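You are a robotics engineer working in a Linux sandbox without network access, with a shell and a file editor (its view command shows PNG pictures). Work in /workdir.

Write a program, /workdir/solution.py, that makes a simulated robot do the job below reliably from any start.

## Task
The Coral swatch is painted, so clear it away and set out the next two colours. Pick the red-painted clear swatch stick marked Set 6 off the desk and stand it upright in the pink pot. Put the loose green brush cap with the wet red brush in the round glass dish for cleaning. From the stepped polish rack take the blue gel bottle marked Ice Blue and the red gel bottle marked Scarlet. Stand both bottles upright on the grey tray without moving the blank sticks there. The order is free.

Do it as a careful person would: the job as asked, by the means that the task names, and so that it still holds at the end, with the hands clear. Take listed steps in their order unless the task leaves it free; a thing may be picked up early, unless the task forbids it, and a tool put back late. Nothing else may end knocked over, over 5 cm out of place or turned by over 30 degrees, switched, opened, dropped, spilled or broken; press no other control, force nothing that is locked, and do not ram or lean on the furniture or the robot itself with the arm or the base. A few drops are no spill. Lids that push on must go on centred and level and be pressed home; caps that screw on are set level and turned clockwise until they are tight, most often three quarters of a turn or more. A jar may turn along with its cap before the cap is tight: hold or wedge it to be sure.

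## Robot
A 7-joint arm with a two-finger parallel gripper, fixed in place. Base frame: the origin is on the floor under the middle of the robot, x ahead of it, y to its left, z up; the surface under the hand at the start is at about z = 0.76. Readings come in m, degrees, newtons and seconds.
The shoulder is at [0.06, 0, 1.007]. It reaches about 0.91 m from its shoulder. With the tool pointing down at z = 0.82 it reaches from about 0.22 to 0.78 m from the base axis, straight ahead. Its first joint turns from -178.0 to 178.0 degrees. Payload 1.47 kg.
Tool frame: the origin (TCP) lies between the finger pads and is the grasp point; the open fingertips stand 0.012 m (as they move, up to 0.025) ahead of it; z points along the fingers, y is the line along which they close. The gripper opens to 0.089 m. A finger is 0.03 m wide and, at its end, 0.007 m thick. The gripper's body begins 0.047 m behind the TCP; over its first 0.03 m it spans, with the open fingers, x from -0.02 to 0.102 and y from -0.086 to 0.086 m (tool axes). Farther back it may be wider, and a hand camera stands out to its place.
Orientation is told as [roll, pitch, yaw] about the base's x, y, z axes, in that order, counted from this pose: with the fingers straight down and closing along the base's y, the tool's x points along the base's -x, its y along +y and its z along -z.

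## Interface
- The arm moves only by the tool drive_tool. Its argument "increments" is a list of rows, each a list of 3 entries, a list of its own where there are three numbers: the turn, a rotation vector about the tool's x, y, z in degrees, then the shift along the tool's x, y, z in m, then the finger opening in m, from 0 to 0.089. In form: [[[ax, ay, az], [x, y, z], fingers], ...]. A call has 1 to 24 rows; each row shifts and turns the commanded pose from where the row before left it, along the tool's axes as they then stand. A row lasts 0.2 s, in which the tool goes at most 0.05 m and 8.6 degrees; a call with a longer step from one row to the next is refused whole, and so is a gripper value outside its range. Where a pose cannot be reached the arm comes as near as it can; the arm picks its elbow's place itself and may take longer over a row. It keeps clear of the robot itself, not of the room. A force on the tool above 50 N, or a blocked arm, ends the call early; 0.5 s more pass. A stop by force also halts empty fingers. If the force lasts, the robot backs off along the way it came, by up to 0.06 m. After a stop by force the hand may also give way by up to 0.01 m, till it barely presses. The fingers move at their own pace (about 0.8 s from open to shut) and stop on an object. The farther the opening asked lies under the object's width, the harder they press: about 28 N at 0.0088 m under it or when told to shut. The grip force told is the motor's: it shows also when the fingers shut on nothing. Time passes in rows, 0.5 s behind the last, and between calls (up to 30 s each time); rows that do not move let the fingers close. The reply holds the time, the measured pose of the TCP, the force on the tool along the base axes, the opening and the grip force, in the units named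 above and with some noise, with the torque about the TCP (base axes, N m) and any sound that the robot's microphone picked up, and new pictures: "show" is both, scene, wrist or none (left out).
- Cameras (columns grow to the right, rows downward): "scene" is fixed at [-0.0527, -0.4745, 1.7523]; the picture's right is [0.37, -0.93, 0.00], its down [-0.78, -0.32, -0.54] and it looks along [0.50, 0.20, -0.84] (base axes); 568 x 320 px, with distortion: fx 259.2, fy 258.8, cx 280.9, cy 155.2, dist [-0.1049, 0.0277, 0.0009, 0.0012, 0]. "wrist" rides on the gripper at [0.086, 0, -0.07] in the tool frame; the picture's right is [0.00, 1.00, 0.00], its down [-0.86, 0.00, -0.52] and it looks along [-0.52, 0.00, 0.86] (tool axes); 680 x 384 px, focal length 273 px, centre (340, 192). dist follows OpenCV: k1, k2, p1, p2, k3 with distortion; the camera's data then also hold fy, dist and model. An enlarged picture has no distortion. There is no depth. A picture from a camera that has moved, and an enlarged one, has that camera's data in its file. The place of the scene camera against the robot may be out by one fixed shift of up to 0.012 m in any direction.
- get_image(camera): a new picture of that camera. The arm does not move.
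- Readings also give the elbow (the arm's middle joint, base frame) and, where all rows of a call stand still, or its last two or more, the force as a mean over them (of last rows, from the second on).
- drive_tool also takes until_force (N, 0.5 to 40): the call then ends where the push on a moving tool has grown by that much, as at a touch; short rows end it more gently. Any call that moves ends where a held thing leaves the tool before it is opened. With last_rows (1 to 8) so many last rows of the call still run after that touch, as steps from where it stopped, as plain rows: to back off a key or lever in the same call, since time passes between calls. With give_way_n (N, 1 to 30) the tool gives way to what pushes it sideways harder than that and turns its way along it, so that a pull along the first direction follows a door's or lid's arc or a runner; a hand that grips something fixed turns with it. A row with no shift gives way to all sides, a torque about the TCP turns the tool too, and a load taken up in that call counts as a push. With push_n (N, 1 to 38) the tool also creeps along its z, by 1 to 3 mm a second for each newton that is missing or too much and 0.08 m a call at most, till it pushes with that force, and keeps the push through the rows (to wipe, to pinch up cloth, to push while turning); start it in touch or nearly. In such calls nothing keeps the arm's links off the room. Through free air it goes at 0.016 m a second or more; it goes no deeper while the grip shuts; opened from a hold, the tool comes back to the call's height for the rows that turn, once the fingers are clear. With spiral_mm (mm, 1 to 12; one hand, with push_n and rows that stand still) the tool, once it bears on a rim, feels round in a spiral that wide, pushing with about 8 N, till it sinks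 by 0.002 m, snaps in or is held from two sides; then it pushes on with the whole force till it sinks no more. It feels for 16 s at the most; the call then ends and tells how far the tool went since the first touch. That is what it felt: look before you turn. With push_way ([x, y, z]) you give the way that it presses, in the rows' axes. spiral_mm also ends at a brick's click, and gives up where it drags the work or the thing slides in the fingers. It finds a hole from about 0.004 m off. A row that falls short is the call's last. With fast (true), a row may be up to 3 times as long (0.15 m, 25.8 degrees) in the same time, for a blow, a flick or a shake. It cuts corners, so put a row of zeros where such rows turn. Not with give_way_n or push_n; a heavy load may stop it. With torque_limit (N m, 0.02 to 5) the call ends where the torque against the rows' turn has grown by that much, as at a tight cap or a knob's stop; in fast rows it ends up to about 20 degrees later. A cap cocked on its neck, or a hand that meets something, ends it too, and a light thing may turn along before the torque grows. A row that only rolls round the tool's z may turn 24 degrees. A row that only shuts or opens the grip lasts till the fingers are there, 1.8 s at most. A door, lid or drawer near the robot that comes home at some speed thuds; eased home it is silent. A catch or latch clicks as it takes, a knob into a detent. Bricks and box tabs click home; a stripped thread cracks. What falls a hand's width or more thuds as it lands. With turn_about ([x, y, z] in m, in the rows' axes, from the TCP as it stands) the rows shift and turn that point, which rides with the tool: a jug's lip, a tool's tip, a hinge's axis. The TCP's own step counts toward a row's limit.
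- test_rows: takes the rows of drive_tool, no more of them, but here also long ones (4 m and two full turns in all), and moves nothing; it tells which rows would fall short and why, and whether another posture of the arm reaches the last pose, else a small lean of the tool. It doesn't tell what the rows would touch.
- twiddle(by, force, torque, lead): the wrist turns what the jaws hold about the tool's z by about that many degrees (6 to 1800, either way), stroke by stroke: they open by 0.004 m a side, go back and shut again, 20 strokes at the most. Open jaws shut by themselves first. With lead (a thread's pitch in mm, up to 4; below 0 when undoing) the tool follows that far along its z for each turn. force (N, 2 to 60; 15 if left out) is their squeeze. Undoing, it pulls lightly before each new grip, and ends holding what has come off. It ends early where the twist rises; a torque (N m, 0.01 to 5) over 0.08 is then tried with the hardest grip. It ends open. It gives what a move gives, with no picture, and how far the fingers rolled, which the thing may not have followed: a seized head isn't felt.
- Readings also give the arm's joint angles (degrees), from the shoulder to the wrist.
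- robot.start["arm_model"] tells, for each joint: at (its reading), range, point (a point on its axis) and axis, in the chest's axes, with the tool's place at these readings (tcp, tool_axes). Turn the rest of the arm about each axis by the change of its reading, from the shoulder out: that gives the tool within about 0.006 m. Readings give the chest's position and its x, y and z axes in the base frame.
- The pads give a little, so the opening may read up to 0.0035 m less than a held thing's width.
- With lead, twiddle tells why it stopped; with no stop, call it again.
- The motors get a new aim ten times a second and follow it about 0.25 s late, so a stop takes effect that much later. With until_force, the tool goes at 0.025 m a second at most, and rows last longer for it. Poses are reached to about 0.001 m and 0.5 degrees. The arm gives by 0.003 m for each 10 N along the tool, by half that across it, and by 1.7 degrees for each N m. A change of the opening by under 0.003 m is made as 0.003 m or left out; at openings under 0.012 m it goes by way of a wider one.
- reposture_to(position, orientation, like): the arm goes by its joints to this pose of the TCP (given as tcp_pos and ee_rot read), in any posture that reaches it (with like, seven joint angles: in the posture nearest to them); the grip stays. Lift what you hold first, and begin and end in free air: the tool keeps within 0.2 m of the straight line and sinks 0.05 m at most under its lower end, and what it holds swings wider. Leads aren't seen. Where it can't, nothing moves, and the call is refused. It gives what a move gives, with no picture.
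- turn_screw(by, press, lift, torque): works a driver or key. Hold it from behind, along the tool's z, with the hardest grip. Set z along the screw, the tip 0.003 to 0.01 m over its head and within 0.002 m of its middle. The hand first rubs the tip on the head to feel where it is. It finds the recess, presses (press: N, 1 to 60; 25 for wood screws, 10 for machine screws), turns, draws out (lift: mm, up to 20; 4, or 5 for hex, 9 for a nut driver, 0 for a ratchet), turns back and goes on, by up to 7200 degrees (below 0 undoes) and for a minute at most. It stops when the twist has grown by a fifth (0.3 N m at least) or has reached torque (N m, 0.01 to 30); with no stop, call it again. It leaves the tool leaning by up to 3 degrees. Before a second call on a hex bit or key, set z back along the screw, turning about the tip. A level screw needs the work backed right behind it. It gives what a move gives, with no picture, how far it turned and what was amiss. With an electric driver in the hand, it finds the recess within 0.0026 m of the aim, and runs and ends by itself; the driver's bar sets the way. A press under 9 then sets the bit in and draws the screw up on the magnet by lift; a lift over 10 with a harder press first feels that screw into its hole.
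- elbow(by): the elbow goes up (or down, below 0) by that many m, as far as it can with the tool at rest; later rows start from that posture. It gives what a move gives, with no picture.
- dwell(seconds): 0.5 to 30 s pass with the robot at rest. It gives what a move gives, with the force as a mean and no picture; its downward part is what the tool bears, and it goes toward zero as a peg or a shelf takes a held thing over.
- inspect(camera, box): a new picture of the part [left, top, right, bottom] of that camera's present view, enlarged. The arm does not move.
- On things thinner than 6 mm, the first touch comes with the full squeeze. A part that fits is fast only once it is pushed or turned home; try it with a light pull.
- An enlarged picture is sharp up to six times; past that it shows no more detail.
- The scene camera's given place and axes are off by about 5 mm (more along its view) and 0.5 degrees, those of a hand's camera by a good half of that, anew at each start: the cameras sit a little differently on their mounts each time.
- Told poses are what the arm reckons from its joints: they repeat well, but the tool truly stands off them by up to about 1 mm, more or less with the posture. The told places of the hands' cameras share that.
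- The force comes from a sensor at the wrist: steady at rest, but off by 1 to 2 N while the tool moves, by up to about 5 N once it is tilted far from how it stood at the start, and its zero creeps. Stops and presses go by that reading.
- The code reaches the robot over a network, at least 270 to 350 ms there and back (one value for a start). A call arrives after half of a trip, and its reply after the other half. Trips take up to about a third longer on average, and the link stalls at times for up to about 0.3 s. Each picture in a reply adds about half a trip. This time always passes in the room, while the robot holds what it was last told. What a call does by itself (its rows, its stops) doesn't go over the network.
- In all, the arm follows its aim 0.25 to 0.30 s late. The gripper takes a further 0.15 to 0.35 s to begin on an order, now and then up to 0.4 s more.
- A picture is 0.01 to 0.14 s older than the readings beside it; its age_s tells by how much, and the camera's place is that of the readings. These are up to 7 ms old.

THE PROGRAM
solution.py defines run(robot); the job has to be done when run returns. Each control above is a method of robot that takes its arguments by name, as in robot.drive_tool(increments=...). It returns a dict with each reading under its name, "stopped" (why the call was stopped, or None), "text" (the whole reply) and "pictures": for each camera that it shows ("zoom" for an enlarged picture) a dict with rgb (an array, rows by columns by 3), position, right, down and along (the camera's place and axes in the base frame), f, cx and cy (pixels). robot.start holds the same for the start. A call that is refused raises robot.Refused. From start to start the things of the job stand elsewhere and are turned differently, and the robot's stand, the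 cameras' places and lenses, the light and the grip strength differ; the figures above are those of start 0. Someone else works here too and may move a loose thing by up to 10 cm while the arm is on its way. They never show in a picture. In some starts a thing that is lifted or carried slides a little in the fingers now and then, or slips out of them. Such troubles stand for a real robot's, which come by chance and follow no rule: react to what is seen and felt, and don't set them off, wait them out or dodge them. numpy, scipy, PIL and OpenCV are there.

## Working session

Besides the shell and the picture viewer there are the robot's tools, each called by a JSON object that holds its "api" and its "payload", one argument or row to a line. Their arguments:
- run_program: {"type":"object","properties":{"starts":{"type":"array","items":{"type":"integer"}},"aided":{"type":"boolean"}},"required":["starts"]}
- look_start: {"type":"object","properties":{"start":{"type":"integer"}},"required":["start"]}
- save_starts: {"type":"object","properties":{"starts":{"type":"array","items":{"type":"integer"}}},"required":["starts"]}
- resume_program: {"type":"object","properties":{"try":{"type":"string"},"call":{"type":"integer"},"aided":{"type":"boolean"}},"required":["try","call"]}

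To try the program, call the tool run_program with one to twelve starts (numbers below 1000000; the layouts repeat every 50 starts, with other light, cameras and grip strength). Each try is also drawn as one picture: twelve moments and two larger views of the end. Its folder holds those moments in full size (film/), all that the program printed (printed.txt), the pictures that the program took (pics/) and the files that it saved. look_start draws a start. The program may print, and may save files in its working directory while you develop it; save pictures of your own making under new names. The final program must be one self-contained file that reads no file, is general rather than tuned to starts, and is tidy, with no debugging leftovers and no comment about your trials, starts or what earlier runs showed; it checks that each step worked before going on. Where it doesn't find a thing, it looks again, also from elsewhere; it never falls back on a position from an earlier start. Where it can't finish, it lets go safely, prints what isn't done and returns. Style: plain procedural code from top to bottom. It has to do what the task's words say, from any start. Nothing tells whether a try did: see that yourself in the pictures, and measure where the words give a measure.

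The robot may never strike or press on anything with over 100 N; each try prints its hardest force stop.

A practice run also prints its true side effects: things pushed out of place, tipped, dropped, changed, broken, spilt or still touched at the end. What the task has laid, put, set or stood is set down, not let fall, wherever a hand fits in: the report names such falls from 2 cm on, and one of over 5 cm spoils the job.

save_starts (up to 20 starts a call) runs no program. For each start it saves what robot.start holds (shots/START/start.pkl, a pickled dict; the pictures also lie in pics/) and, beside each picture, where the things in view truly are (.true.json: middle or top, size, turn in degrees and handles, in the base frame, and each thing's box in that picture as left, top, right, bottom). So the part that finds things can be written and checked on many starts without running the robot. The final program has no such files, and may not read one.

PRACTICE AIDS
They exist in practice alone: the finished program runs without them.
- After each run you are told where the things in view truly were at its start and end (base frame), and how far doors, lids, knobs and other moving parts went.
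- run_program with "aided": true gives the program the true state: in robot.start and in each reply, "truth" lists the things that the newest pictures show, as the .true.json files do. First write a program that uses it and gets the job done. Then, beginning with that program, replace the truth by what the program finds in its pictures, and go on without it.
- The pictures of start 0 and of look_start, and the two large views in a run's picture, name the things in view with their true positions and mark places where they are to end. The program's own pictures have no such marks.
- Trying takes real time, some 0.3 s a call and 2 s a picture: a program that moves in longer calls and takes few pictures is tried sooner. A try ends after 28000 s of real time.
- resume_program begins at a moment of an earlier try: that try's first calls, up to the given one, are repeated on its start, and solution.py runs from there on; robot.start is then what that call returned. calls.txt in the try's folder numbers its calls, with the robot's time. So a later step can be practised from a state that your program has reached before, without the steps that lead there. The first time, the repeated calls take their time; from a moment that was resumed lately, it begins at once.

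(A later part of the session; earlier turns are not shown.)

```bash
cd /workdir; cat src/job.py | head -360
```

```text
# ---------------------------------------------------------------- looking

def snapshot():
    """A raw picture from the hand's camera, taken once the arm is at rest."""
    for _ in range(4):
        raw = now["robot"].get_image(camera="wrist")["pictures"]["wrist"]
        if np.linalg.norm(raw["position"] - now["tcp"] - now["tool"] @ CAMERA) < 0.0025:
            break
        note(now["robot"].dwell(seconds=0.5))
    return raw


def take_picture():
    now["picture"] = prepare(snapshot())
    return now["picture"]


def enlarge(point, radius):
    """An enlarged picture of what lies within a radius of a point in the newest picture."""
    picture = now["picture"]
    size = np.array(picture["light"].shape[::-1])
    part = size * np.clip(2 * radius * picture["f"] / np.linalg.norm(point - picture["position"]) / size[1], 1 / 6, 0.9)
    corner = np.clip(project(picture, point) - part / 2, 0, size - part)
    reply = now["robot"].inspect(camera="wrist", box=np.r_[corner, corner + part].astype(int).tolist())
    now["close-up"] = prepare(reply["pictures"]["zoom"])
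    return now["close-up"]


def survey():
    """Picture the whole desk from above, each time from somewhat different places."""
    offset = (0, -8, 8)[now["surveys"] % 3]
    now["surveys"] += 1
    stands = [(-50, 0.4, 10), (-20, 0.38, 15), (10, 0.38, 15), (40, 0.38, 15)]
    stands += [(bearing, 0.52, 31) for bearing in (15, -15, -40, -62)]
    stands += [(bearing, 0.6, 45) for bearing in (-45, -10, 20)]
    raws = []
    for bearing, distance, lean in stands:
        with contextlib.suppress(Setback):
            swing_over(around_base(bearing + offset, distance, 0.3), attitude(bearing + offset, lean), OPEN)
        raws.append(snapshot())
    calibrate(raws)
    now.update(overview=raws, clutter=find_clutter(map(prepare, raws)))


def look_at(point, lean, twist=0, distance=0.27):
    """Aim the hand's camera at a point, as near to the given lean of the fingers as the arm allows."""
    for extra in (0, 12, -12, 24, -24):
        rotation = attitude(outward(point) + twist, lean + extra)
        position = point - rotation @ (CAMERA + SIGHT * distance)
        if easiest_posture(position, rotation)[0] < 90:
            break
    swing_over(position, rotation, OPEN)
    glide(position, rotation)


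def recognise(name, near, reach, strictness=1.0):
    """Find a look near a point from where the hand is, and keep its place if an enlarged picture bears it out."""
    look = LOOKS[name]
    found = find_flat(take_picture(), name, near, reach)
    if found["score"] < 0.5 * look["proof"]:
        return None
    picture = enlarge(found["place"], 0.055 if "fallen" in name else max(look["size"] + 0.012, 0.03))
    found = find_flat(picture, name, found["place"], 0.024 if name in BOTTLES else 0.008)
    if name in BOTTLES:
        fit, top = fit_disc(picture, name, found["place"])
        if fit < 0.7 or not -0.015 < top[2] - DESK - BOTTLE_HEIGHT < 0.08:
            return None
        found = dict(find_flat(picture, name, top, 0.001), place=top)
    if found["score"] < strictness * look["proof"]:
        return None
    seen[name.split()[-1]] = found
    return found


def look_for(looks, near):
    """Look down at a point for any of some looks; a second view from aside moves the glare."""
    lean = np.interp(distance_out(near), (0.18, 0.44, 0.6, 0.7), (-5, 31, 31, 55 if looks[0] in BOTTLES else 31))
    for twist, less in ((0, 0), (25, 15)):
        look_at(at_height(near, LOOKS[looks[0]]["height"]), lean - less, twist)
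        if any(recognise(look, at_height(near, LOOKS[look]["height"]), 0.15) for look in looks):
            return True
    return False


def likely_places(look):
    """The two places, well apart, where the survey shows the best matches."""
    guesses = [find_flat(picture, look, sight_line(picture, picture["cx"], 150, LOOKS[look]["height"]), 0.34)
               for picture in map(prepare, now["overview"])]
    places = []
    for guess in sorted(guesses, key=lambda found: -found["score"]):
        place = guess["place"]
        if place[0] > 0.15 and distance_out(place) < 0.95 and all(apart(place, other) > 0.1 for other in places):
            places.append(place)
    return places[:2]


def locate(name):
    """Find a thing where it was last seen, else at its likeliest places in the survey, else in a new survey."""
    looks = [name] + (["fallen " + name] if name in BOTTLES and name in now["handled"] else [])
    if name in seen and look_for(looks, seen.pop(name)["place"]):
        return seen[name]
    for fresh in (False, True):
        if fresh or not now["surveys"]:
            survey()
        if any(look_for(looks, place) for look in looks for place in likely_places(look)):
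            return seen[name]
    raise Missing(f"the {NAMES[name]} is nowhere to be seen")


def confirm(name, play):
    """Look at a thing once more just before the hand gets there; a second view from higher up moves the glare."""
    before, position = seen[name], now["position"]
    found = recognise(name, before["place"], 0.12, 0.85)
    if not found:
        glide(position + UP * 0.04, **GENTLY)
        found = recognise(name, before["place"], 0.12, 0.85)
        if not found:
            raise Setback(f"the {NAMES[name]} is no longer in sight")
    if apart(found["place"], before["place"]) > play or abs(wrapped(found["heading"] - before["heading"])) > 12:
        raise Setback(f"the {NAMES[name]} has been moved")
    if now["position"] is not position:
        glide(position, **GENTLY)
    return found


def triangulate(name):
    """Find how high a fallen bottle lies and where its cap points, from two views side by side."""
    start, look, pictures, lines = now["position"], "fallen " + name, [], []
    for aside in (-0.05, 0.05):
        glide(start + now["rotation"][:, 1] * aside)
        found = recognise(look, seen[name]["place"], 0.03, 0.85)
        if not found:
            raise Setback(f"the {NAMES[name]} is no longer in sight")
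        pictures.append(now["close-up"])
        lines.append(sight_line(pictures[-1], *project(pictures[-1], found["place"]), np.arange(0.008, 0.1, 0.001)))
    # The sight lines meet on the body's upper side, some 4 mm over its axis.
    place = np.mean(lines, axis=0)[max(0, np.argmin(apart(*lines)) - 4)]
    best = max((find_flat(picture, look, place, 0.006) for picture in pictures), key=lambda fit: fit["score"])
    seen[name].update(place=place, heading=toward_cap(pictures, place, best["heading"]))
    return seen[name]


def clutter_but(places, radius):
    """The clutter without the thing that is to be picked, and without the pot and the dish, which are known better."""
    keep = apart(now["clutter"][:, None], np.atleast_2d(places)).min(axis=1) > radius
    for name in ("pot", "dish"):
        if name in seen:
            keep &= apart(now["clutter"], seen[name]["place"]) > 0.05
    return now["clutter"][keep]


# ---------------------------------------------------------------- holding

def holding():
    return now["width"] > now["opening"] + 0.004


def check_hold():
    if not holding():
        raise Setback("it is not in the fingers")


def take_hold(name, opening):
    grip(opening)
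    now.update(origin=(now["position"], now["rotation"]), lost=False)
    now["handled"].add(name)
    check_hold()


def as_when_taken(picture):
    """A picture as if the hand still stood where it took what it holds."""
    position, rotation = now["origin"]
    back = rotation @ now["tool"].T
    axes = {key: back @ picture[key] for key in ("right", "down", "along")}
    return dict(picture, position=position + back @ (picture["position"] - now["tcp"]), **axes)


def set_down(depth, force):
    """Lower the hand until it is stopped twice at the same height."""
    bottom = now["position"] - UP * depth
    while glide(bottom, step=0.002, touch=force):
        height = now["position"][2]
        if glide(now["position"] - UP * 0.004, step=0.001, touch=force) and now["position"][2] > height - 0.002:
            return True
        if now["position"][2] <= bottom[2]:
            break
    return False


def release(opening, back):
    """Let go, back off by a shift and rise."""
    grip(opening)
    now.update(origin=None, lost=False)
    glide(now["position"] + back, step=0.01)
    rise()


def recover(name):
    """After a setback, put back what may still be held and get the hand clear."""
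    if now["origin"] is not None and (now["lost"] or not (name == "stick" or holding())):
        now["origin"], seen[name]["place"][:2] = None, now["position"][:2]
    if now["origin"] is not None:
        position, rotation = now["origin"]
        upright = seen[name]["look"] not in BOTTLES
        with contextlib.suppress(Setback):
            if apart(position, now["position"]) > 0.02:
                carry(position, rotation, max(0.17, now["position"][2] - DESK), (0.46, 0.56), upright, **GENTLY)
            glide(position + UP * 0.03, rotation, **GENTLY)
        with contextlib.suppress(Setback):
            set_down(now["position"][2] - DESK, 1.5)
    with contextlib.suppress(Setback):
        release(min(now["width"] + 0.012, OPEN), UP * 0.03)


# ---------------------------------------------------------------- the swatch stick

def pinch_pose(stick, reach, lean, twist=0):
    """The pose that sets the fingertips' lower corners on the desk, a reach from the stick's foot."""
    rotation = attitude(stick["heading"] + twist, lean)
    corner = at_height(stick["place"] + way(stick["heading"]) * (MARK_TO_FOOT - reach), 0)
    return corner - rotation @ CORNER, rotation


def is_free(position, rotation, opening, clutter, gap=0.008):
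    """Whether the hand fits at a pose and the arm reaches it with ease."""
    return (clearance(hand_points(position, rotation, opening), clutter) > gap
            and easiest_posture(position, rotation)[0] < 110)


def pinch_lean(stick, gap=0.008):
    """A lean of the fingers that holds the stick well enough to carry it; None if there is no room for one."""
    clutter = clutter_but(stick["place"], 0.03)
    return next((lean for lean in (52, 45) if is_free(*pinch_pose(stick, 0.066, lean), 0.024, clutter, gap)), None)


def pinch(reach, lean, twist=0):
    """Take the thin stick by its edges with the fingertips on the desk; a hard squeeze would press it out of them."""
    position, rotation = pinch_pose(seen["stick"], reach, lean, twist)
    swing_over(position, rotation, 0.024)
    glide(position + UP * 0.03, rotation)
    position, rotation = pinch_pose(confirm("stick", 0.008), reach, lean, twist)
    early = glide(position + UP * 0.006, rotation, step=0.004, touch=4)
    if early or not glide(position - UP * 0.008, step=0.002, touch=2):
        raise Setback("the fingers did not meet the desk where it should be")
    touched = now["position"]
    now.update(origin=(touched, rotation), pinched=(touched, rotation), lost=False)
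    opening = STICK_WIDTH - 0.0002
    for _ in range(8):
        glide(touched - UP * 0.0015)
        grip(opening)
        glide(touched + UP * 0.001)
        if 0.5 < now["squeeze"] < 4.5:
            break
        if now["squeeze"] < 0.5 and now["width"] < STICK_WIDTH - 0.001:
            raise Setback("the fingers shut on nothing")
        opening += 0.0002 if now["squeeze"] > 0.5 else -0.0003
    return touched


def find_stick():
    """Locate the stick. A pinch can tip it onto its long edge, where its marking does not show from above;
    a stroke of the fingertips across that place lays it flat again."""
    if "pinched" in now:
        position, rotation = now.pop("pinched")
        if look_for(["stick"], seen["stick"]["place"]):
            return seen["stick"]
        swing_over(position, rotation, 0.02)
        glide(position + UP * 0.03, rotation)
        if not glide(position + UP * 0.006, step=0.004, touch=2):
            glide(now["position"] + rotation[:, 1] * 0.018, step=0.003, touch=2)
    return locate("stick")


def foot_in_hand():
    """The held stick's foot in the tool frame, from an enlarged part of the newest picture."""
    (position, rotation), mark = now["origin"], seen["stick"]["place"]
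    picture = enlarge(now["tcp"] + now["tool"] @ rotation.T @ (mark - position), 0.04)
    found = find_flat(as_when_taken(picture), "stick", mark, 0.012)
    left_behind = find_flat(picture, "stick", mark, 0.012)
    if found["score"] < max(0.45, left_behind["score"]):
        raise Setback("the stick is not in the fingers as it was taken")
    return (found["place"] + way(found["heading"]) * MARK_TO_FOOT - position) @ rotation


def slide_stick(stick):
    """Draw the stick just over the desk to where it can be pinched, by the shortest way that is free."""
    def moved(shift, angle):
        heading = stick["heading"] + angle
        swing = (way(heading) - way(stick["heading"])) * (STICK_LENGTH / 2 - MARK_TO_FOOT)
        return dict(place=stick["place"] + shift + swing, heading=heading)

    def effort(move):
        x, y, angle, reach = move
        return np.hypot(x, y) + abs(angle) / 900 + 3 * abs(reach - 0.045)

    def room(stop):
        return clearance(stop["place"] + np.outer(np.linspace(-0.07, 0.03, 11), way(stop["heading"])), clutter)

    clutter = clutter_but(stick["place"], 0.03)
    moves = itertools.product((0, 0.04, 0.08, 0.12), (0, 0.05, -0.05, 0.1, -0.1), range(-180, 181, 20),
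                              (0.045, 0.03, 0.065))
    for x, y, angle, reach in sorted(moves, key=effort):
        path = [moved(np.array([x, y, 0]) * share, angle * share) for share in np.linspace(0, 1, 7)]
        if min(map(room, path[1:])) < min(0.012, room(stick)) or not pinch_lean(path[-1], 0.02):
            continue
        for lean, twist in ((25, 0), (25, 180), (15, 0), (15, 180)):
            poses = [pinch_pose(stop, reach, lean, twist) for stop in path]
            if all(clearance(hand_points(*pose, 0.024), clutter) > 0.004 for pose in poses) and can_follow(poses):
                offset = pinch(reach, lean, twist) - poses[0][0]
                follow([(position + offset + UP * 0.004, rotation) for position, rotation in poses], step=0.006, spin=3)
                glide(now["position"] - UP * 0.003)
                seen["stick"] = path[-1]
                release(0.024, UP * 0.02)
                return
    raise Setback("there is no room to take it")


def can_follow(poses):
    """Whether the arm goes through some poses with ease."""
    joints = easiest_posture(*poses[0])[1]
    for pose in poses:
        joints = None if joints is None else inverse(*pose, joints)
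        if joints is None or strain(joints) > 110:
            return False
    return True


def stand_in_pot(foot, slant):
    """Stand the held stick on the pot's floor close to the wall, so that it comes to rest nearly upright.

    foot is its foot in the tool frame, slant its angle to the fingers."""
    for again in range(4):
        pot = seen["pot"]["place"]
        away = way(outward(pot))
        rotation = attitude(outward(pot), 5 - slant)
        position = at_height(pot, FLOOR) - away * 0.0165 - rotation @ foot
        above = position + away * 0.005 + UP * (POT_HEIGHT + 0.025)
        if again:
            glide(above, rotation, **GENTLY)
        else:
            carry(above, rotation, above[2] - DESK, (0.46, 0.6), True, **GENTLY)
        moved = apart(confirm("pot", 0.13)["place"], pot)
        before, foot = foot, foot_in_hand()
        if moved < 0.008 and np.linalg.norm(foot - before) < 0.004:
            break
    else:
        raise Setback("the pot does not stay in place")
    follow([(position + away * 0.005 + UP * 0.004, rotation), (position + UP * 0.004, rotation)], step=0.006)
    glide(position - UP * 0.005, step=0.001, touch=0.8)
    release(0.015, -rotation[:, 2] * 0.06)


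def stick_in_pot():
    """How the stick stands in the pot; None if it is not seen there."""
    pot = seen["pot"]["place"]
    for twist, lean in ((0, 0), (90, 5), (-90, 5)):
        look_at(pot, lean, twist, 0.22)
        pot = (recognise("pot", pot, 0.12) or locate("pot"))["place"]
        found = find_stick_in_pot(enlarge(pot, 0.045), pot)
        if found["score"] > 0.55:
```

```bash
cd /workdir; sed -n 361,680p src/job.py
```

```text
            return found
    return None


def straighten_stick(stick):
    """Take a stick that leans in the pot by its nail, just over the rim, and set its foot close to the wall."""
    toward, foot = way(stick["heading"]), stick["foot"]
    nail = foot + stick["up"] * (POT_HEIGHT + 0.008 - FLOOR) / stick["up"][2]
    righting = turn(np.cross(toward, UP) * np.radians(stick["lean"] - 5))
    for lean, twist in itertools.product((0, 15, -15, 30, -30), (180, 0)):
        rotation = attitude(stick["heading"] + twist, lean)
        position = at_height(nail - rotation @ (CORNER * [np.sign(lean) / 2, 1, 1]),
                             POT_HEIGHT + 0.002 - (rotation @ (CORNER * [np.sign(lean), 1, 1]))[2])
        goal = at_height(seen["pot"]["place"], FLOOR + 0.004) + toward * 0.0165 + righting @ (position - foot)
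        if can_follow([(position, rotation), (goal, righting @ rotation)]):
            break
    else:
        raise Setback("it leans where the hand cannot take it")
    swing_over(position, rotation, 0.024)
    glide(position + UP * 0.025, rotation)
    if glide(position, step=0.003, touch=2):
        raise Setback("the fingers met something")
    grip(STICK_WIDTH - 0.002)
    follow([(position + UP * 0.006, rotation), (goal, righting @ rotation)], **GENTLY)
    glide(goal - UP * 0.009, step=0.001, touch=0.8)
    release(0.018, UP * 0.04)


def put_stick_in_pot():
    locate("pot")
    leaning = "stick" in now["handled"] and stick_in_pot()
    if leaning:
        return straighten_stick(leaning)
    if "dish" not in seen:
        with contextlib.suppress(Missing):
            locate("dish")
    for _ in range(3):
        lean = pinch_lean(find_stick())
        if lean:
            break
        slide_stick(seen["stick"])
    else:
        raise Setback("there is no room to take it")
    glide(pinch(0.066, lean) + UP * 0.036, step=0.004)
    take_picture()
    foot = foot_in_hand()
    now["handled"].add("stick")
    stand_in_pot(foot, 90 - lean)


def stick_is_done():
    found = stick_in_pot()
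    return bool(found) and found["lean"] < 28


# ---------------------------------------------------------------- the brush cap

def dish_approach(heading, lean):
    """How awkward it is to come to the dish along a heading."""
    dish = seen["dish"]["place"]
    position, rotation = at_height(dish - way(heading) * 0.055, 0.1), attitude(heading, 38 + lean)
    cramped = clearance(hand_points(position - UP * 0.02, rotation, 0.022), now["clutter"][:0]) < 0.01
    return easiest_posture(position, rotation)[0] + 0.3 * abs(heading - outward(dish)) + 100 * cramped


def put_cap_in_dish():
    if "cap" in now["handled"] and cap_is_done():
        return
    locate("dish")
    cap = locate("cap")

    def grasp(cap, lean):
        rotation = attitude(cap["heading"] + 180, lean)
        lowest = min((rotation @ (CORNER * [side, 1, 1]))[2] for side in (1, -1))
        return at_height(cap["place"] - rotation[:, 2] * 0.02, 0.003 - lowest), rotation

    clutter = clutter_but(cap["place"], 0.022)
    lean = next((lean for lean in (0, -15, 15) if is_free(*grasp(cap, lean), 0.03, clutter, 0.003)), 0)
    position, rotation = grasp(cap, lean)
    swing_over(position, rotation, 0.03)
    glide(position + UP * 0.045, rotation)
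    confirm("cap", 0.008)
    if glide(position, step=0.004, touch=3):
        raise Setback("the fingers met something")
    take_hold("cap", 0.005)
    brush = rotation.T @ (cap["place"] + way(cap["heading"]) * 0.0435 - position)

    dish = seen["dish"]["place"]
    heading = min((outward(dish) + twist for twist in range(-90, 91, 30)), key=partial(dish_approach, lean=lean))
    carry(dish - way(heading) * 0.06, attitude(heading, 18), 0.14, (0.42, 0.62), True, step=0.03, spin=6)
    check_hold()
    dish = confirm("dish", 0.13)["place"]
    rotation = attitude(heading, 38 + lean)
    position = at_height(dish, FLOOR + 0.005) - way(heading) * 0.017 - rotation @ brush
    follow([(position + UP * 0.07, rotation), (position + UP * 0.035, rotation)], step=0.02)
    check_hold()
    glide(position - UP * 0.009, step=0.002, touch=1)
    seen["cap"]["place"] = at_height(dish, CAP_RADIUS)
    release(0.022, -rotation[:, 2] * 0.05)


def cap_is_done():
    """Whether both the green cap and its red brush show within the dish."""
    dish = locate("dish")["place"]
    grid = plane(dish, 0.045, 0.001, 0.02)
    for channel, level, least, farthest in (("green", 0.05, 120, 0.03), ("red", 0.15, 15, 0.026)):
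        points = grid[(top_view(now["close-up"], channel, grid) > level) & (apart(grid, dish) < 0.042)]
        if len(points) < least or apart(np.median(points, axis=0), dish) > farthest:
            return False
    return True


# ---------------------------------------------------------------- the bottles

def choose_spot(name, picture):
    """A free spot on the tray: a far one for the first bottle, so that it is not in the way of the second."""
    tray = seen["tray"]
    points, room = free_spots(picture, tray)
    if room.max() < 0.014:
        raise Setback("there is no room on the tray")
    far = (points - tray["place"]) @ way(outward(tray["place"]))
    return points[np.argmax(np.minimum(room, 0.018) + (0.02 if name == BOTTLES[0] else -0.02) * far)]


def confirm_spot(spot, before):
    """Where a spot on the tray is by now, in case the tray has been moved since an earlier picture."""
    tray = seen["tray"]["place"]
    take_picture()
    fit, x, y, angle = tray_movement(before, enlarge(tray, 0.12), tray)
    if fit < 0.3:
        confirm("tray", 0.03)
    elif np.hypot(x, y) > 0.006 or angle:
        return tray + [x, y, 0] + turn(UP * np.radians(angle)) @ (spot - tray)
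    return spot


def take_standing(name):
    """Take a bottle by its cap from the front. Gives the fingers' lean and the cap's top in the tool frame."""
    heading, top = outward(seen[name]["place"]), seen[name]["place"]
    for lean in (55, 40, 25, 10):
        rotation = attitude(heading, lean)
        hover = top - rotation[:, 2] * 0.047 + UP * 0.015
        if easiest_posture(hover - way(heading) * 0.04, rotation)[0] < 110:
            break
    swing_over(hover - way(heading) * 0.04, rotation, 0.026)
    glide(hover, rotation)
    top = confirm(name, 0.015)["place"]

    # Where a neighbour is in the way, only the thin ends of the fingers go beside the cap.
    for short, opening in ((0.012, 0.026), (0.017, 0.022), (0.021, 0.019)):
        position = top - UP * 0.01 - rotation[:, 2] * short
        glide(position - rotation[:, 2] * 0.025 + UP * 0.015, step=0.01)
        if opening != now["opening"]:
            grip(opening)
        if not glide(position, step=0.005, touch=4):
            break
    else:
        raise Setback("the fingers met something")
    top = confirm(name, 0.006)["place"]
    take_hold(name, 0.0)
    return lean, (top - position) @ rotation * [1, 0, 1]


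def lying_grasp(bottle, reach, twist, lean):
    """The pose and the opening that set the fingertips down beside a lying bottle, a reach from its body's middle."""
    rotation = attitude(bottle["heading"] + twist, lean)
    lowest = bottle["place"] + way(bottle["heading"]) * reach - UP * BODY_DEPTH / 2
    if twist % 180:
        return lowest - rotation @ WIDE_CORNER, rotation, BOTTLE_HEIGHT + 0.013
    return lowest - rotation @ (CORNER * [np.sign(lean), 1, 1]), rotation, BODY_WIDTH + 0.013


def take_lying(name, grasp):
    """Feel the way down beside a lying bottle and take it."""
    position, rotation, opening = lying_grasp(seen[name], *grasp)
    swing_over(position, rotation, opening)
    glide(position + UP * 0.04, rotation)
    if not glide(position - UP * 0.02, step=0.003, touch=2) or now["position"][2] > position[2] + 0.011:
        now["blocked"].append((name, grasp))
        raise Setback("the fingers did not get down beside it")
    glide(now["position"] + UP * (0.004 if grasp[1] % 180 else 0.001))
    take_hold(name, 0.0)


def along_bottle(bottle):
    return bottle["place"] + np.outer(np.linspace(-0.01, 0.045, 6), way(bottle["heading"]))


def lay_in_the_open(name, clutter):
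    """Move a lying bottle to a free part of the desk, where the hand has room to stand it up."""
    bottle = seen[name]

    def drawback(grasp):
        position, rotation, opening = lying_grasp(bottle, *grasp)
        cramped = clearance(hand_points(position, rotation, opening), clutter) < 0.004
        return easiest_posture(position, rotation)[0] + 100 * cramped + 150 * now["blocked"].count((name, grasp))

    grasp = min(((0.017 if twist % 180 else 0, twist, lean) for lean in (0, 20, 35, 50) for twist in (0, 180, 90, -90)),
                key=drawback)
    for shift, distance, twist in itertools.product((0, -12, 12, -24, 24, -36, 36), (0.47, 0.42, 0.37), (0, 90, -90)):
        bearing = outward(bottle["place"]) + shift
        laid = dict(bottle, place=around_base(bearing, distance, BODY_DEPTH / 2), heading=bearing + twist)
        position, rotation, opening = lying_grasp(laid, *grasp)
        if (laid["place"][0] > 0.28 and abs(wrapped(twist + grasp[1])) <= 90
                and clearance(along_bottle(laid), clutter) > 0.025 and is_free(position, rotation, opening, clutter)
                and is_free(*lying_grasp(laid, *RIGHTING), clutter, 0.012)):
            break
    else:
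        raise Setback("there is no room to stand it up")
    take_lying(name, grasp)
    carry(position, rotation, max(0.13, now["position"][2] - DESK + 0.07), (0.44, 0.56), True, step=0.03, spin=6)
    glide(position + UP * 0.025, step=0.02)
    set_down(0.035, 1.5)
    seen[name] = laid
    release(opening, UP * 0.03)


def take_fallen(name):
    """Take a lying bottle by its cap so that a quarter turn of the hand stands it up; gives what take_standing does."""
    bottle = triangulate(name)
    clutter = clutter_but(along_bottle(bottle), 0.02)
    if not is_free(*lying_grasp(bottle, *RIGHTING), clutter, 0.003) or (name, RIGHTING) in now["blocked"]:
        lay_in_the_open(name, clutter)
        locate(name)
        bottle = triangulate(name)
    take_lying(name, RIGHTING)
    position, rotation, _ = lying_grasp(bottle, *RIGHTING)
    top = bottle["place"] + way(bottle["heading"]) * (BOTTLE_HEIGHT - BODY_LENGTH / 2)
    return RIGHTING[2] + 90, (top - position) @ rotation


def put_bottle_on_tray(name):
    locate("tray")
    tray_picture = now["close-up"]
    spot = choose_spot(name, tray_picture)
    bottle = locate(name)
    if stands_on_tray(name):
        return
    fallen = bottle["look"] != name
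    on_rack = not fallen and apart(bottle["place"], now["homes"].setdefault(name, bottle["place"].copy())) < 0.04
    lean, top = take_fallen(name) if fallen else take_standing(name)
    position, rotation = now["origin"]
    if on_rack:
        # Just clear of the rack's lip, or of the row in front, and straight out of the rack.
        clear = position + UP * (0.03 if position[2] - DESK < 0.085 else 0.055)
        back = -way(outward(position))
        way_out = clear, clear + back * 0.05, at_height(clear + back * 0.12, 0.15)
        follow([(point, rotation) for point in way_out], step=0.02)
    else:
        glide(position + UP * 0.07, step=0.02)
    check_hold()

    rotation = attitude(outward(spot), lean)
    height = max(0.165, now["position"][2] - DESK)
    carry(spot - way(outward(spot)) * 0.14, rotation, height, (0.56, 0.56), fallen, step=0.035, spin=6)
    spot = confirm_spot(spot, tray_picture)
    position = spot + UP * BOTTLE_HEIGHT - rotation @ top
    follow([(at_height(position, height), rotation), (position + UP * 0.035, rotation)], step=0.02)
    check_hold()
    held = recognise(name, now["position"] + rotation @ top, 0.03)
    if held and apart(held["place"], spot) > 0.002:
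        glide(now["position"] + (spot - held["place"]) * [1, 1, 0])
    if not set_down(0.05, 1.5):
        raise Setback("the bottle did not meet the tray")
    seen[name].update(look=name, place=spot + UP * BOTTLE_HEIGHT)
    release(0.026, UP * 0.03 - rotation[:, 2] * 0.03)


def stands_on_tray(name):
    offset, heading = seen[name]["place"] - seen["tray"]["place"], seen["tray"]["heading"]
    return bool(seen[name]["look"] == name and abs(offset[2] - BOTTLE_HEIGHT) < 0.015
                and box(offset @ way(heading), offset @ way(heading + 90), *(TRAY_SIZE - 0.02)))


def bottle_is_done(name):
    if not recognise(name, locate("tray")["place"] + UP * BOTTLE_HEIGHT, 0.1):
        locate(name)
    return stands_on_tray(name)


# ---------------------------------------------------------------- the job

def attempt(name, action, is_done, placed):
    """Work at one step until it is seen to be done. If the thing has been placed already, look first."""
    for _ in range(8):
        try:
            if not placed:
                action()
            placed = True
            if is_done():
                return True
            placed = False
        except (Setback, now["robot"].Refused) as setback:
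            print(f"Setback with the {NAMES[name]}: {setback}.")
            recover(name)
            if isinstance(setback, Missing):
                break
    return False


def run(robot):
    begin(robot)
    steps = {"stick": (put_stick_in_pot, stick_is_done), "cap": (put_cap_in_dish, cap_is_done)}
    steps.update({name: (partial(put_bottle_on_tray, name), partial(bottle_is_done, name)) for name in BOTTLES})
    done = {name: attempt(name, *steps[name], False) for name in steps}

    # What was done earlier has to hold still, and what failed gets another go.
    for name in steps:
        done[name] = attempt(name, *steps[name], done[name])
    with contextlib.suppress(Setback):
        rise()
    for name in steps:
        print(f"{'Done' if done[name] else 'NOT DONE'}: {NAMES[name]} {GOALS[name]}.")
```

```bash
cd /workdir; cat src/vision.py; cat dev/spy.py dev/sub.py
```

```text
# ---------------------------------------------------------------- pictures

def prepare(raw):
    """A picture with its corrected camera place and the colour channels that the things show in."""
    picture = {key: np.array(raw[key], float) for key in OPTICS}
    picture["position"] = raw["position"] + lens["shift"] @ [picture[key] for key in ("right", "down", "along")]
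    picture["colours"] = raw["rgb"].astype(np.float32) * lens["gain"]
    red, green, blue = cv2.split(picture["colours"])
    level = (red + green + blue) / 3 + 20
    tint = cv2.GaussianBlur(np.minimum(red + blue - 2 * green, 2 * (blue - green)) / level, (0, 0), 1.5)
    picture["light"] = np.log(level)
    picture["ink"] = np.clip(np.minimum(red - green, 4 * (blue - green)) / level, 0, 0.6)
    picture["pink"] = np.clip(np.minimum(red + blue - 2 * green, 2 * (red - blue)) / level, 0, 0.15)
    picture["violet"] = np.clip(np.minimum(tint, 0.22 - tint), 0.01, 0.05)
    picture["green"] = np.clip((green - np.maximum(red, blue)) / level, 0, 0.1)
    picture["red"] = np.clip((red - np.maximum(green, blue) - 2 * np.abs(green - blue)) / level - 0.3, 0, 1)
    over_green = np.where(raw["rgb"][..., 2] > 240, level, 2 * (blue - green))  # not told where blue is overexposed
    picture["blue"] = np.clip(np.minimum(green - red, over_green) / level - 0.08, 0, 0.3) * 4
    picture["warmth"] = red - blue
    return picture


def project(picture, points):
    offset = points - picture["position"]
    scale = picture["f"] / np.maximum(offset @ picture["along"], 1e-3)
    return np.stack([picture["cx"] + scale * (offset @ picture["right"]),
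                     picture["cy"] + scale * (offset @ picture["down"])], axis=-1)


def sight_line(picture, column, row, heights):
    """The points at the given heights that a pixel may show."""
    ray = (picture["along"] * picture["f"] + picture["right"] * (column - picture["cx"])
           + picture["down"] * (row - picture["cy"]))
    return picture["position"] + np.multiply.outer((DESK + heights - picture["position"][2]) / ray[2], ray)


def sample(picture, channel, points):
    """A channel's values at an array of points; NaN outside the picture."""
    pixels = (project(picture, points) - 0.5).astype(np.float32)
    return cv2.remap(picture[channel], pixels, None, cv2.INTER_LINEAR, borderValue=np.nan)


def plane(centre, reach, step, height):
    """A level square grid of points."""
    ticks = np.arange(-round(reach / step), round(reach / step) + 1) * step
    x, y = np.meshgrid(centre[0] + ticks, centre[1] + ticks)
    return np.stack([x, y, np.full_like(x, DESK + height)], axis=-1)


def top_view(picture, channel, grid):
    """A channel as seen from straight above; "ridge" is what is lighter than its close surroundings."""
    step = grid[0, 1, 0] - grid[0, 0, 0]
    corners = itertools.product((-step / 4, step / 4), (-step / 4, step / 4), (0,))
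    view = np.mean([sample(picture, "light" if channel == "ridge" else channel, grid + c) for c in corners], axis=0)
    if channel == "ridge":
        view = np.clip(view - cv2.GaussianBlur(view, (0, 0), 0.002 / step), -0.15, 0.15)
    return np.nan_to_num(view)


def climb(score, guess, steps, rounds=4):
    """The best parameters near a guess, searched on ever finer grids."""
    moves = np.array(list(itertools.product((0, -1, 1, -2, 2), repeat=len(steps)))) * steps
    for _ in range(rounds):
        scores = score(guess + moves)
        guess, moves = guess + moves[np.argmax(scores)], moves * 0.4
    return float(scores.max()), guess


def ranked(score, candidates):
    """Rows of parameters with the best first; they are scored in parts to save memory."""
    return candidates[np.argsort(-np.concatenate([score(part) for part in np.array_split(candidates, 40)]))]


def likeness(values, shape, faint):
    """Correlation of rows of values with a shape; contrast under `faint` counts less."""
    shape = (shape - shape.mean()) / shape.std()
    return values @ shape / len(shape) / np.sqrt(values.var(axis=-1) + faint ** 2)


def calibrate(raws):
    """Take the colour cast from the grey desk, and the camera's place on its mount from the open fingers."""
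    colours = np.concatenate([raw["rgb"][::2, ::2].reshape(-1, 3) for raw in raws]).astype(float)
    greys = colours[(np.ptp(colours, axis=1) < 0.25 * colours.max(axis=1)) & (colours.max(axis=1) < 230)]
    lens["gain"] = (greys.mean() / greys.mean(axis=0)).astype(np.float32)

    picture = prepare(raws[0])
    picture["light"] = np.max([prepare(raw)["light"] for raw in raws], axis=0)
    right = np.array([0.0, 1.0, 0.0])
    axes = np.array([right, np.cross(SIGHT, right), SIGHT])
    picture.update(position=CAMERA, right=axes[0], down=axes[1], along=axes[2])
    edges = (((15.5, 7.4, 9), (15.5, 7.4, -5), (0, 1, 0)), ((15.5, 3, 10.2), (15.5, 6.5, 10.2), (0, 0, 1)),
             ((12, 0, 10.4), (-12, 0, 10.4), (0, -0.7, 0.7)), ((-14, 0, 6), (-14, 0, -12), (0, -1, 0)))
    outline = np.concatenate([np.linspace(a, b, 10) for a, b, _ in edges]) / 1000 + right * now["width"] / 2
    normals = np.repeat([normal for _, _, normal in edges], 10, axis=0) / 1000
    outline, normals = np.r_[outline, outline * [1, -1, 1]], np.r_[normals, normals * [1, -1, 1]]

    def score(shifts):
        points = outline - shifts[:, None]
        steps = [sample(picture, "light", points + normals * d) - sample(picture, "light", points - normals * d)
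                 for d in (0.4, 1.2)]
        return np.nan_to_num(np.clip(steps, -1, 1)).mean(axis=(0, 2))

    shifts = np.array(list(itertools.product(np.linspace(-0.012, 0.012, 25), repeat=3)))
    fit, shift = climb(score, ranked(score, shifts)[0], [0.0005] * 3)
    if fit > 0.4:
        lens["shift"] = axes @ shift


# ---------------------------------------------------------------- finding the things

def mark_shape(x, y):
    cells = np.array([[" .+#".index(cell) for cell in line] for line in MARK], float)
    return ndimage.map_coordinates(cells, [4.5 - y * 1000, 14.5 + x * 1000], order=1, mode="grid-constant")


def soft(distance):
    """1 inside an outline and 0 outside it, from the distance to it."""
    return np.clip(0.5 - distance / 0.001, 0, 1)


def box(x, y, length, width):
    return soft(np.maximum(np.abs(x) - length / 2, np.abs(y) - width / 2))


def rim_look(radius, height, proof, *more):
    """The light ring of a round vessel's rim."""
    shapes = [("ridge", 0.02, lambda x, y: soft(np.abs(np.hypot(x, y) - radius + 0.0016) - 0.0016)), *more]
    return dict(height=height, size=radius + 0.005, headings=range(1), proof=proof, shapes=shapes,
                window=lambda x, y: np.abs(np.hypot(x, y) - radius + 0.0016) < 0.005)


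def disc_look(colour):
    """The colour disc on a standing bottle's cap."""
    return dict(height=0.085, size=0.01, headings=range(1), proof=0.5,
                window=lambda x, y: np.abs(np.hypot(x, y) - 0.006) < 0.0025,
                shapes=[(colour, 0.15, lambda x, y: soft(np.hypot(x, y) - DISC_RADIUS))])


def body_look(colour):
    """The coloured body of a lying bottle."""
    return dict(height=0.015, size=0.025, headings=range(0, 180, 10), proof=0.55,
                window=lambda x, y: box(x, y, 0.044, 0.036),
                shapes=[(colour, 0.15, lambda x, y: box(x, y, BODY_LENGTH, BODY_WIDTH))])


# How each thing looks from above, with x along its heading: the height, size and window of that view, the headings
# that differ, the score that is proof, and its shape in each channel with the contrast that counts as faint.
LOOKS = {
    "stick": dict(height=0.001, size=0.025, headings=range(0, 360, 10), proof=0.8,
                  window=lambda x, y: box(x, y, 0.044, 0.022), shapes=[("ink", 0.03, mark_shape)]),
    "pot": rim_look(POT_RADIUS, POT_HEIGHT, 0.35,
                    ("pink", 0.02, lambda x, y: np.clip((POT_RADIUS - np.hypot(x, y)) / 0.0032, 0, 1))),
    "dish": rim_look(DISH_RADIUS, DISH_HEIGHT, 0.52),
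    "cap": dict(height=CAP_RADIUS, size=0.05, headings=range(0, 360, 10), proof=0.6,
                window=lambda x, y: box(x - 0.012, y, 0.074, 0.03),
                shapes=[("green", 0.01, lambda x, y: box(x, y, 0.035, 0.016)),
                        ("red", 0.03, lambda x, y: box(x - 0.0305, y, 0.026, 0.005))]),
    "tray": dict(height=FLOOR, size=0.11, headings=range(0, 180, 10), proof=0.56,
                 window=lambda x, y: box(x, y, *(TRAY_SIZE + 0.02)) - box(x, y, *(TRAY_SIZE - 0.02)),
                 shapes=[("violet", 0.005, lambda x, y: box(x, y, *TRAY_SIZE))]),
    "blue": disc_look("blue"),
    "red": disc_look("red"),
    "fallen blue": body_look("blue"),
    "fallen red": body_look("red"),
}


def peaks(response, count):
    """The indices of a map's highest local maxima."""
    rows, columns = np.nonzero(response == cv2.dilate(response, np.ones((9, 9))))
    best = np.argsort(-response[rows, columns])[:count]
    return list(zip(rows[best], columns[best]))


def find_flat(picture, name, near, reach):
    """The best match for a thing's look within reach of a point: its score, place and heading."""
    look = LOOKS[name]
    step = max(look["size"] / 60, 0.0008, 1.1 * (picture["position"][2] - DESK) / picture["f"])
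    grid = plane(near, reach + look["size"] + 0.01, step, near[2] - DESK)
    views = [top_view(picture, channel, grid) for channel, _, _ in look["shapes"]]
    allowed = apart(grid, near) <= reach
    local = plane((0, 0), look["size"], step, 0)
    around = (len(local),) * 2
    spreads = [np.sqrt(cv2.blur(view ** 2, around) - cv2.blur(view, around) ** 2 + faint ** 2)
               for view, (_, faint, _) in zip(views, look["shapes"])]

    guesses, turnable = [], len(look["headings"]) > 1
    for side, heading in itertools.product((1, -1) if name == "stick" else (1,), look["headings"]):
        x, y = local @ way(heading), side * local @ way(heading + 90)
        window = look["window"](x, y) > 0.5
        kernels = [(shape(x, y) - shape(x, y)[window].mean()) * window for _, _, shape in look["shapes"]]
        response = np.min([cv2.filter2D(view, -1, kernel / np.linalg.norm(kernel)) / spread
                           for view, kernel, spread in zip(views, kernels, spreads)], axis=0)
        response = np.where(allowed, response, np.float32(-np.inf))
        best = [np.unravel_index(response.argmax(), response.shape)] if turnable else peaks(response, 5)
        guesses += [(response[index], side, [*grid[index][:2], heading]) for index in best]

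    x, y = local[look["window"](local[..., 0], local[..., 1]) > 0.5][:, :2].T

    def score(poses, side):
        cos, sin, _ = way(poses[:, 2:]).transpose(2, 0, 1)
        columns = ((poses[:, :1] + cos * x - sin * y * side - grid[0, 0, 0]) / step).astype(np.float32)
        rows = ((poses[:, 1:2] + sin * x + cos * y * side - grid[0, 0, 1]) / step).astype(np.float32)
        return np.min([likeness(cv2.remap(view, columns, rows, cv2.INTER_LINEAR), shape(x, y), faint)
                       for view, (_, faint, shape) in zip(views, look["shapes"])], axis=0)

    steps = [step / 2, step / 2, look["headings"].step / 4 if turnable else 0]
    fits = [climb(partial(score, side=side), np.array(pose), steps, 3)
            for _, side, pose in sorted(guesses, reverse=True)[:5]]
    fit, pose = max(fits, key=lambda found: found[0])
    return dict(look=name, score=fit, place=np.array([*pose[:2], near[2]]), heading=pose[2])


def fit_disc(picture, colour, guess):
    """The middle of the colour disc on a bottle's cap in space; its size in the picture gives its distance."""
    radii = np.repeat(np.linspace(-0.0009, 0.0009, 7), 48) + DISC_RADIUS
    circles = way(np.tile(np.arange(0, 360, 7.5), 7)) * radii[:, None]
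    edge = np.tanh((radii - DISC_RADIUS) / 0.0003) * (1 if colour == "blue" else -1)
    axes = np.array([picture["right"], picture["down"], guess - picture["position"]])

    def score(moves):
        values = np.nan_to_num(sample(picture, "warmth", (guess + moves @ axes)[:, None] + circles))
        return likeness(values, edge, 5)

    fit, move = climb(score, np.zeros(3), [0.0003, 0.0003, 0.06], 6)
    return fit, guess + move @ axes


def toward_cap(pictures, place, axis):
    """The heading from a lying bottle's body to its cap, whose two straight sides show at one end only."""
    x, y = np.meshgrid(np.linspace(0.019, 0.045, 27), np.linspace(-0.011, 0.011, 45))

    def sides(picture, heading):
        points = place + x[..., None] * way(heading) + y[..., None] * way(heading + 90)
        light = np.nan_to_num(sample(picture, "light", points))
        steps = np.abs(np.median(light[2:] - light[:-2], axis=1))
        return min(steps[3:11].max(), steps[-11:-3].max())

    headings = [axis + end + off for end in (0, 180) for off in range(-9, 10, 3)]
    return max(headings, key=lambda heading: sum(sides(picture, heading) for picture in pictures))


def free_spots(picture, tray):
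    """Points on the tray's floor, each with its distance from the rim and from all that lies there."""
    step = 0.0005
    grid = plane(tray["place"], LOOKS["tray"]["size"], step, FLOOR)
    light = np.clip(top_view(picture, "light", grid) * 45, 0, 255).astype(np.uint8)
    detail = cv2.GaussianBlur(light.astype(np.float32), (0, 0), 1) - cv2.medianBlur(light, 13)
    _, labels, stats, _ = cv2.connectedComponentsWithStats((np.abs(detail) > 3).astype(np.uint8))
    lines = (labels > 0) & (stats[:, 2:4].max(axis=1) * step > 0.005)[labels]
    offset = grid - tray["place"]
    floor = box(offset @ way(tray["heading"]), offset @ way(tray["heading"] + 90), *(TRAY_SIZE - 0.006)) > 0.5
    return grid[floor], ndimage.distance_transform_edt(floor & ~lines)[floor] * step


def tray_movement(before, picture, place):
    """How well the outlines on the tray match between two pictures, and their shift in x and y and their turn."""
    step, reach = 0.001, 0.12
    pattern = top_view(before, "ridge", plane(place, 0.055, step, FLOOR))
    view = top_view(picture, "ridge", plane(place, 0.055 + reach, step, FLOOR))
    matches = []
    for angle in range(-45, 46, 3):
        turned = ndimage.rotate(pattern, -angle, reshape=False, order=1)
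        _, fit, _, corner = cv2.minMaxLoc(cv2.matchTemplate(view, turned, cv2.TM_CCOEFF_NORMED))
        matches.append((fit, *(np.array(corner) * step - reach), angle))
    return max(matches)


def find_stick_in_pot(picture, pot):
    """The best match for the marking of a stick that stands on the pot's floor and leans on its rim."""
    x, y = (axis.ravel() for axis in np.meshgrid(np.arange(-0.017, 0.0171, 0.0008), np.arange(-0.0044, 0.0045, 0.0008)))

    def frames(poses):
        heading, lean, aside = poses[:, :1], np.radians(poses[:, 1:2]), poses[:, 2:]
        ahead, across = way(heading[:, 0]), way(heading[:, 0] + 90)
        up = ahead * np.sin(lean) + UP * np.cos(lean)
        on_rim = pot + across * aside + ahead * np.sqrt(0.0285 ** 2 - (np.minimum(np.abs(aside), 0.02) + 0.005) ** 2)
        return on_rim - up * (POT_HEIGHT - FLOOR) / np.cos(lean), up, across

    def score(poses, side):
        foot, up, across = (vector[:, None] for vector in frames(poses))
        points = foot + up * (MARK_TO_FOOT - x[:, None]) + across * side * y[:, None]
        return likeness(np.nan_to_num(sample(picture, "ink", points)), mark_shape(x, y), 0.03)

    poses = np.array(list(itertools.product(range(0, 360, 4), range(2, 40, 2), np.linspace(-0.016, 0.016, 9))), float)
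    scorers = [partial(score, side=side) for side in (1, -1)]
    fits = [climb(scorer, guess, [1.5, 0.7, 0.001]) for scorer in scorers for guess in ranked(scorer, poses)[:4]]
    fit, pose = max(fits, key=lambda found: found[0])
    foot, up, _ = frames(pose[None])
    return dict(score=fit, heading=pose[0], lean=pose[1], foot=foot[0], up=up[0])


def silhouettes(picture):
    """1 where a picture shows something coloured or light on the dark desk, 0 on the desk and NaN near the fingers."""
    colours = cv2.GaussianBlur(picture["colours"], (0, 0), 0.8)
    peak = colours.max(axis=2)
    desk = cv2.medianBlur(np.clip(peak, 0, 255).astype(np.uint8), 51).astype(np.float32)
    broad = cv2.morphologyEx(peak, cv2.MORPH_OPEN, np.ones((4, 4)))
    mask = ((np.ptp(colours, axis=2) > 0.14 * (peak + 25)) | (broad > 1.35 * desk + 12)).astype(np.float32)
    for operation, size in ((cv2.MORPH_OPEN, 2), (cv2.MORPH_CLOSE, 7), (cv2.MORPH_DILATE, 3)):
        mask = cv2.morphologyEx(mask, operation, np.ones((size, size)))
    rows, columns = np.indices(mask.shape)
    mask[(rows > 235) & (np.abs(columns - picture["cx"]) > 80)] = np.nan
    return mask


def find_clutter(pictures):
    """Rows of x, y and top for what stands or lies on the desk: the space that every picture shows as filled."""
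    masks = [dict({key: picture[key] for key in ("position", *OPTICS)}, solid=silhouettes(picture))
             for picture in pictures]
    grid = plane(around_base(0, 0.45, 0), 0.75, 0.004, 0)
    tops = np.zeros(grid.shape[:2])
    for height, top in ((0.004, 0.015), (0.02, 0.03), (0.033, 0.045), (0.06, 0.075)):
        views = np.array([sample(mask, "solid", grid + UP * height) for mask in masks])
        tops[((views > 0.5).sum(axis=0) >= 3) & ~(views <= 0.5).any(axis=0)] = top
    tops = ndimage.maximum_filter(tops, 3)
    labels, _ = ndimage.label(tops > 0)
    beyond_desk = np.isin(labels, labels[grid[..., 0] < 0.15])
    return (grid + UP * tops[..., None])[(tops > 0) & ~beyond_desk]




# ======== dev logging ========
import pickle, time as _time, traceback
np.set_printoptions(precision=4, suppress=True, linewidth=200)
LOGF=open('log.txt','w'); PICS=[]; STACK=[]; CALLS=[0]; DROPS=[]; GONE=[0]
def log(*a): print('%5.0f c%d'%(now.get('clock',0),CALLS[0]),' '*len(STACK),*a,file=LOGF,flush=True)
def brief(v):
    if isinstance(v,dict): return 'pic' if 'light' in v else '{'+' '.join('%s=%s'%(k,brief(x)) for k,x in v.items())+'}'
    if isinstance(v,np.ndarray): return 'R%s'%np.round(heading_and_lean(v)) if v.shape==(3,3) else str(v.round(4)) if v.size<9 else 'arr'
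    if isinstance(v,(list,tuple)): return '('+','.join(brief(x) for x in v[-3:])+')'
    if isinstance(v,(float,np.floating)): return '%.4g'%v
    return 'fn' if callable(v) else str(v)
class Spy:
    def __init__(s,r): s.r=r; s.start=r.start; s.Refused=r.Refused
    def __getattr__(s,n):
        def call(**kw):
            CALLS[0]+=1
            if DROPS and n=='drive_tool' and now['origin'] is not None and STACK and STACK[0]==DROPS[0][0] and now['opening']<0.012:
                rows=kw['increments']
                for i,row in enumerate(rows):
                    GONE[0]+=np.linalg.norm(row[1])
                    if GONE[0]>DROPS[0][1]:
                        log('INJECT',DROPS.pop(0)); GONE[0]=0
                        rows=rows[:i+1]+[[a,b,now['width']+0.006] for a,b,_ in (rows[i+1:]+[[[0,0,0],[0,0,0],0]]*3)[:3]]
                        s.r.drive_tool(increments=rows); r=s.r.drive_tool(increments=[[[0,0,0],[0,0,0],now['opening']]])
                        return dict(r,stopped='the held thing left the tool')
            try: r=getattr(s.r,n)(**kw)
            except s.Refused as e: log('REFUSED',n,e); raise
            if 'clock' in r: now['clock']=r['clock']
            if 'tcp_pos' in r: log('.',n[:5],len(kw.get('increments',[])),np.array(r['tcp_pos']),'q',np.round(r['joint angles']),'F',r['contact_force'],'w',r['width'],r['finger_force'],(r['stopped'] or '')[:60],r.get('sound') or '')
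            for k,pic in (r.get('pictures') or {}).items():
                name='p%03d_%s%s'%(len(PICS),'_'.join(STACK[-3:]).replace('recognise','rec'),'_z' if k=='zoom' else ''); PICS.append(name)
                cv2.imwrite(name+'.png',pic['rgb'][:,:,::-1]); now['truth']=r.get('truth')
                pickle.dump(dict(pic={k:v for k,v in pic.items() if k!='rgb'},truth=r.get('truth'),tcp=now['tcp'],tool=now['tool'],width=now['width'],lens=dict(lens)),open(name+'.pkl','wb')); log('PIC',name)
                if now['origin'] is not None and r.get('truth') and k!='zoom':
                    t=min(r['truth'],key=lambda t:np.linalg.norm(np.array(t.get('centre',t.get('top')))-now['tcp']))
                    log('INHAND',t['name'],np.round((np.array(t.get('centre',t.get('top')))-now['tcp'])@now['tool']*1000),'tilt',t.get('tilt'),'w',now['width'])
            return r
        return call
TRUE=dict(stick='swatch stick',pot='brush pot',dish='glass dish',cap='brush cap',tray='swatch tray',blue='gel polish bottle',red='gel polish bottle')
def near_truth(name,p):
    l=[t for t in now.get('truth') or [] if t['name']==TRUE.get(name.split()[-1])]
    if l:
        t=min(l,key=lambda t:np.linalg.norm(np.array(t.get('centre',t.get('top')))-p)); return 'TRUE %s yaw %s tilt %s'%(t.get('centre',t.get('top')),t.get('yaw'),t.get('tilt'))
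    return ''
def traced(n,push):
    f=globals()[n]
    def g(*a,**k):
        if push: log('>',n,*[brief(x) for x in a]); STACK.append(a[0].replace(' ','') if n=='attempt' else n)
        t=_time.process_time()
        try: r=f(*a,**k)
        except Setback as e:
            if push: STACK.pop(); log('!',n,e)
            raise
        if push: STACK.pop()
        extra=near_truth(a[0],r['place']) if n=='recognise' and r else near_truth('stick',r['foot']) if n=='find_stick_in_pot' else ''
        if n=='find_flat' and STACK[-1]=='locate' and r['score']<0.75*LOOKS[a[1]]['proof']: return r
        if r is not None or n=='recognise': log('<',n,*([] if push else [brief(x) for x in a]),'=',brief(r),extra,'cpu %.1f'%(_time.process_time()-t))
        return r
    globals()[n]=g
for n in 'attempt survey locate recognise confirm recover pinch slide_stick stand_in_pot foot_in_hand stick_in_pot set_down release carry choose_spot cap_is_done bottle_is_done straighten_stick find_stick triangulate take_standing take_fallen take_lying lay_in_the_open'.split():
    if n in globals(): traced(n,True)
for n in 'find_flat fit_disc find_stick_in_pot tray_movement'.split(): traced(n,False)
_run=run
def run(robot):
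    try: _run(Spy(robot))
    except Exception: traceback.print_exc(file=LOGF); LOGF.flush(); raise
    finally: log('END',lens); print('t',now.get('clock'),'pics',len(PICS),'cpu',round(_time.process_time()),'MB',__import__('resource').getrusage(0).ru_maxrss//1024)
def sub(path, a, b, n=1):
    path='/workdir/src/'+path+'.py'
    s=open(path).read()
    assert s.count(a)>=1, (path,a)
    open(path,'w').write(s.replace(a,b) if n==0 else s.replace(a,b,n))
```

```bash
cd /workdir; ls runs 2>/dev/null | tail -5; ls | head -40; cat dev/lg.sh; cat dev/sm.py
```

```text
059_start163
059_start164
059_start165
059_start166
059_start167
dev
pics
runs
shots
solution.py
src
start0
#!/bin/sh
# compact view of a log: lg.sh RUN [extra grep -v pattern]
grep -v -E "^ *[0-9]+ c[0-9]+ +(\. |PIC|< find_flat|> recognise|< locate|< confirm|> confirm|> locate|> release|> carry${2:+|$2})" /workdir/runs/$1/log.txt | sed 's/  */ /g; s/ cpu [0-9.]*$//; s/look=[a-z ]*score=//; s/score=//; s/place=//; s/heading=/h/' | cut -c1-170
import re,sys,glob
for f in sorted(sum((glob.glob(f'/workdir/runs/{g}/log.txt') for g in sys.argv[1:]),[])):
    sc={}; ev=[]; name=None; sq=[]; inp=False
    for l in open(f):
        m=re.search(r'> recognise (\w+)',l)
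        if m: name=m[1]
        m=re.search(r'< recognise = (?:None|\{(?:look=[\w ]+ )?score=([\d.]+))',l)
        if m: sc.setdefault(name,[]).append(float(m[1] or 0))
        m=re.search(r'< stick_in_pot = \{(?:look=[\w ]+ )?score=([\d.]+).*lean=([\d.]+)',l)
        if m: ev.append('lean%.0f(%.2f)'%(float(m[2]),float(m[1])))
        m=re.search(r'> (slide_stick|straighten_stick|stand_up\w*|recover \w+|survey|lay_in_the_open|take_fallen|pinch [\d. ]+)',l)
        if m and l.split()[1]!="c0": ev.append(m[1].strip().replace(' ','_')+'@'+l.split()[1])
        m=re.search(r'(REFUSED \w+|left the tool|fell short|Traceback)',l)
        if m and ' ! ' not in l: ev.append(m[1].replace(' ','_')+'@'+l.split()[1])
        m=re.search(r'< foot_in_hand = \[([^\]]*)',l)
        if m: ev.append('foot'+','.join('%.0f'%(float(v)*1000) for v in m[1].split()))
        m=re.search(r'< (\w+_is_done) = False',l)
        if m: ev.append(m[1]+'=F@'+l.split()[1])
    print(f.split('/')[-2],' '.join('%s%.2f%s'%(k[:2],min([x for x in v if x] or [0]),'!'*v.count(0)) for k,v in sc.items()),'|',' '.join(ev))
    t=open(f).read()
    print('     inhand',[re.sub(r'\s+',' ',m) for m in re.findall(r'INHAND (?:brush cap|gel polish bottle) \[([^\]]*)\] tilt (\d+)',t) and [a+' t'+b for a,b in re.findall(r'INHAND (?:brush cap|gel polish bottle) \[([^\]]*)\] tilt (\d+)',t)]],'down',re.findall(r'(0\.8\d*) *\] q[^\n]*\n[^\n]*< set_down',t))
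```

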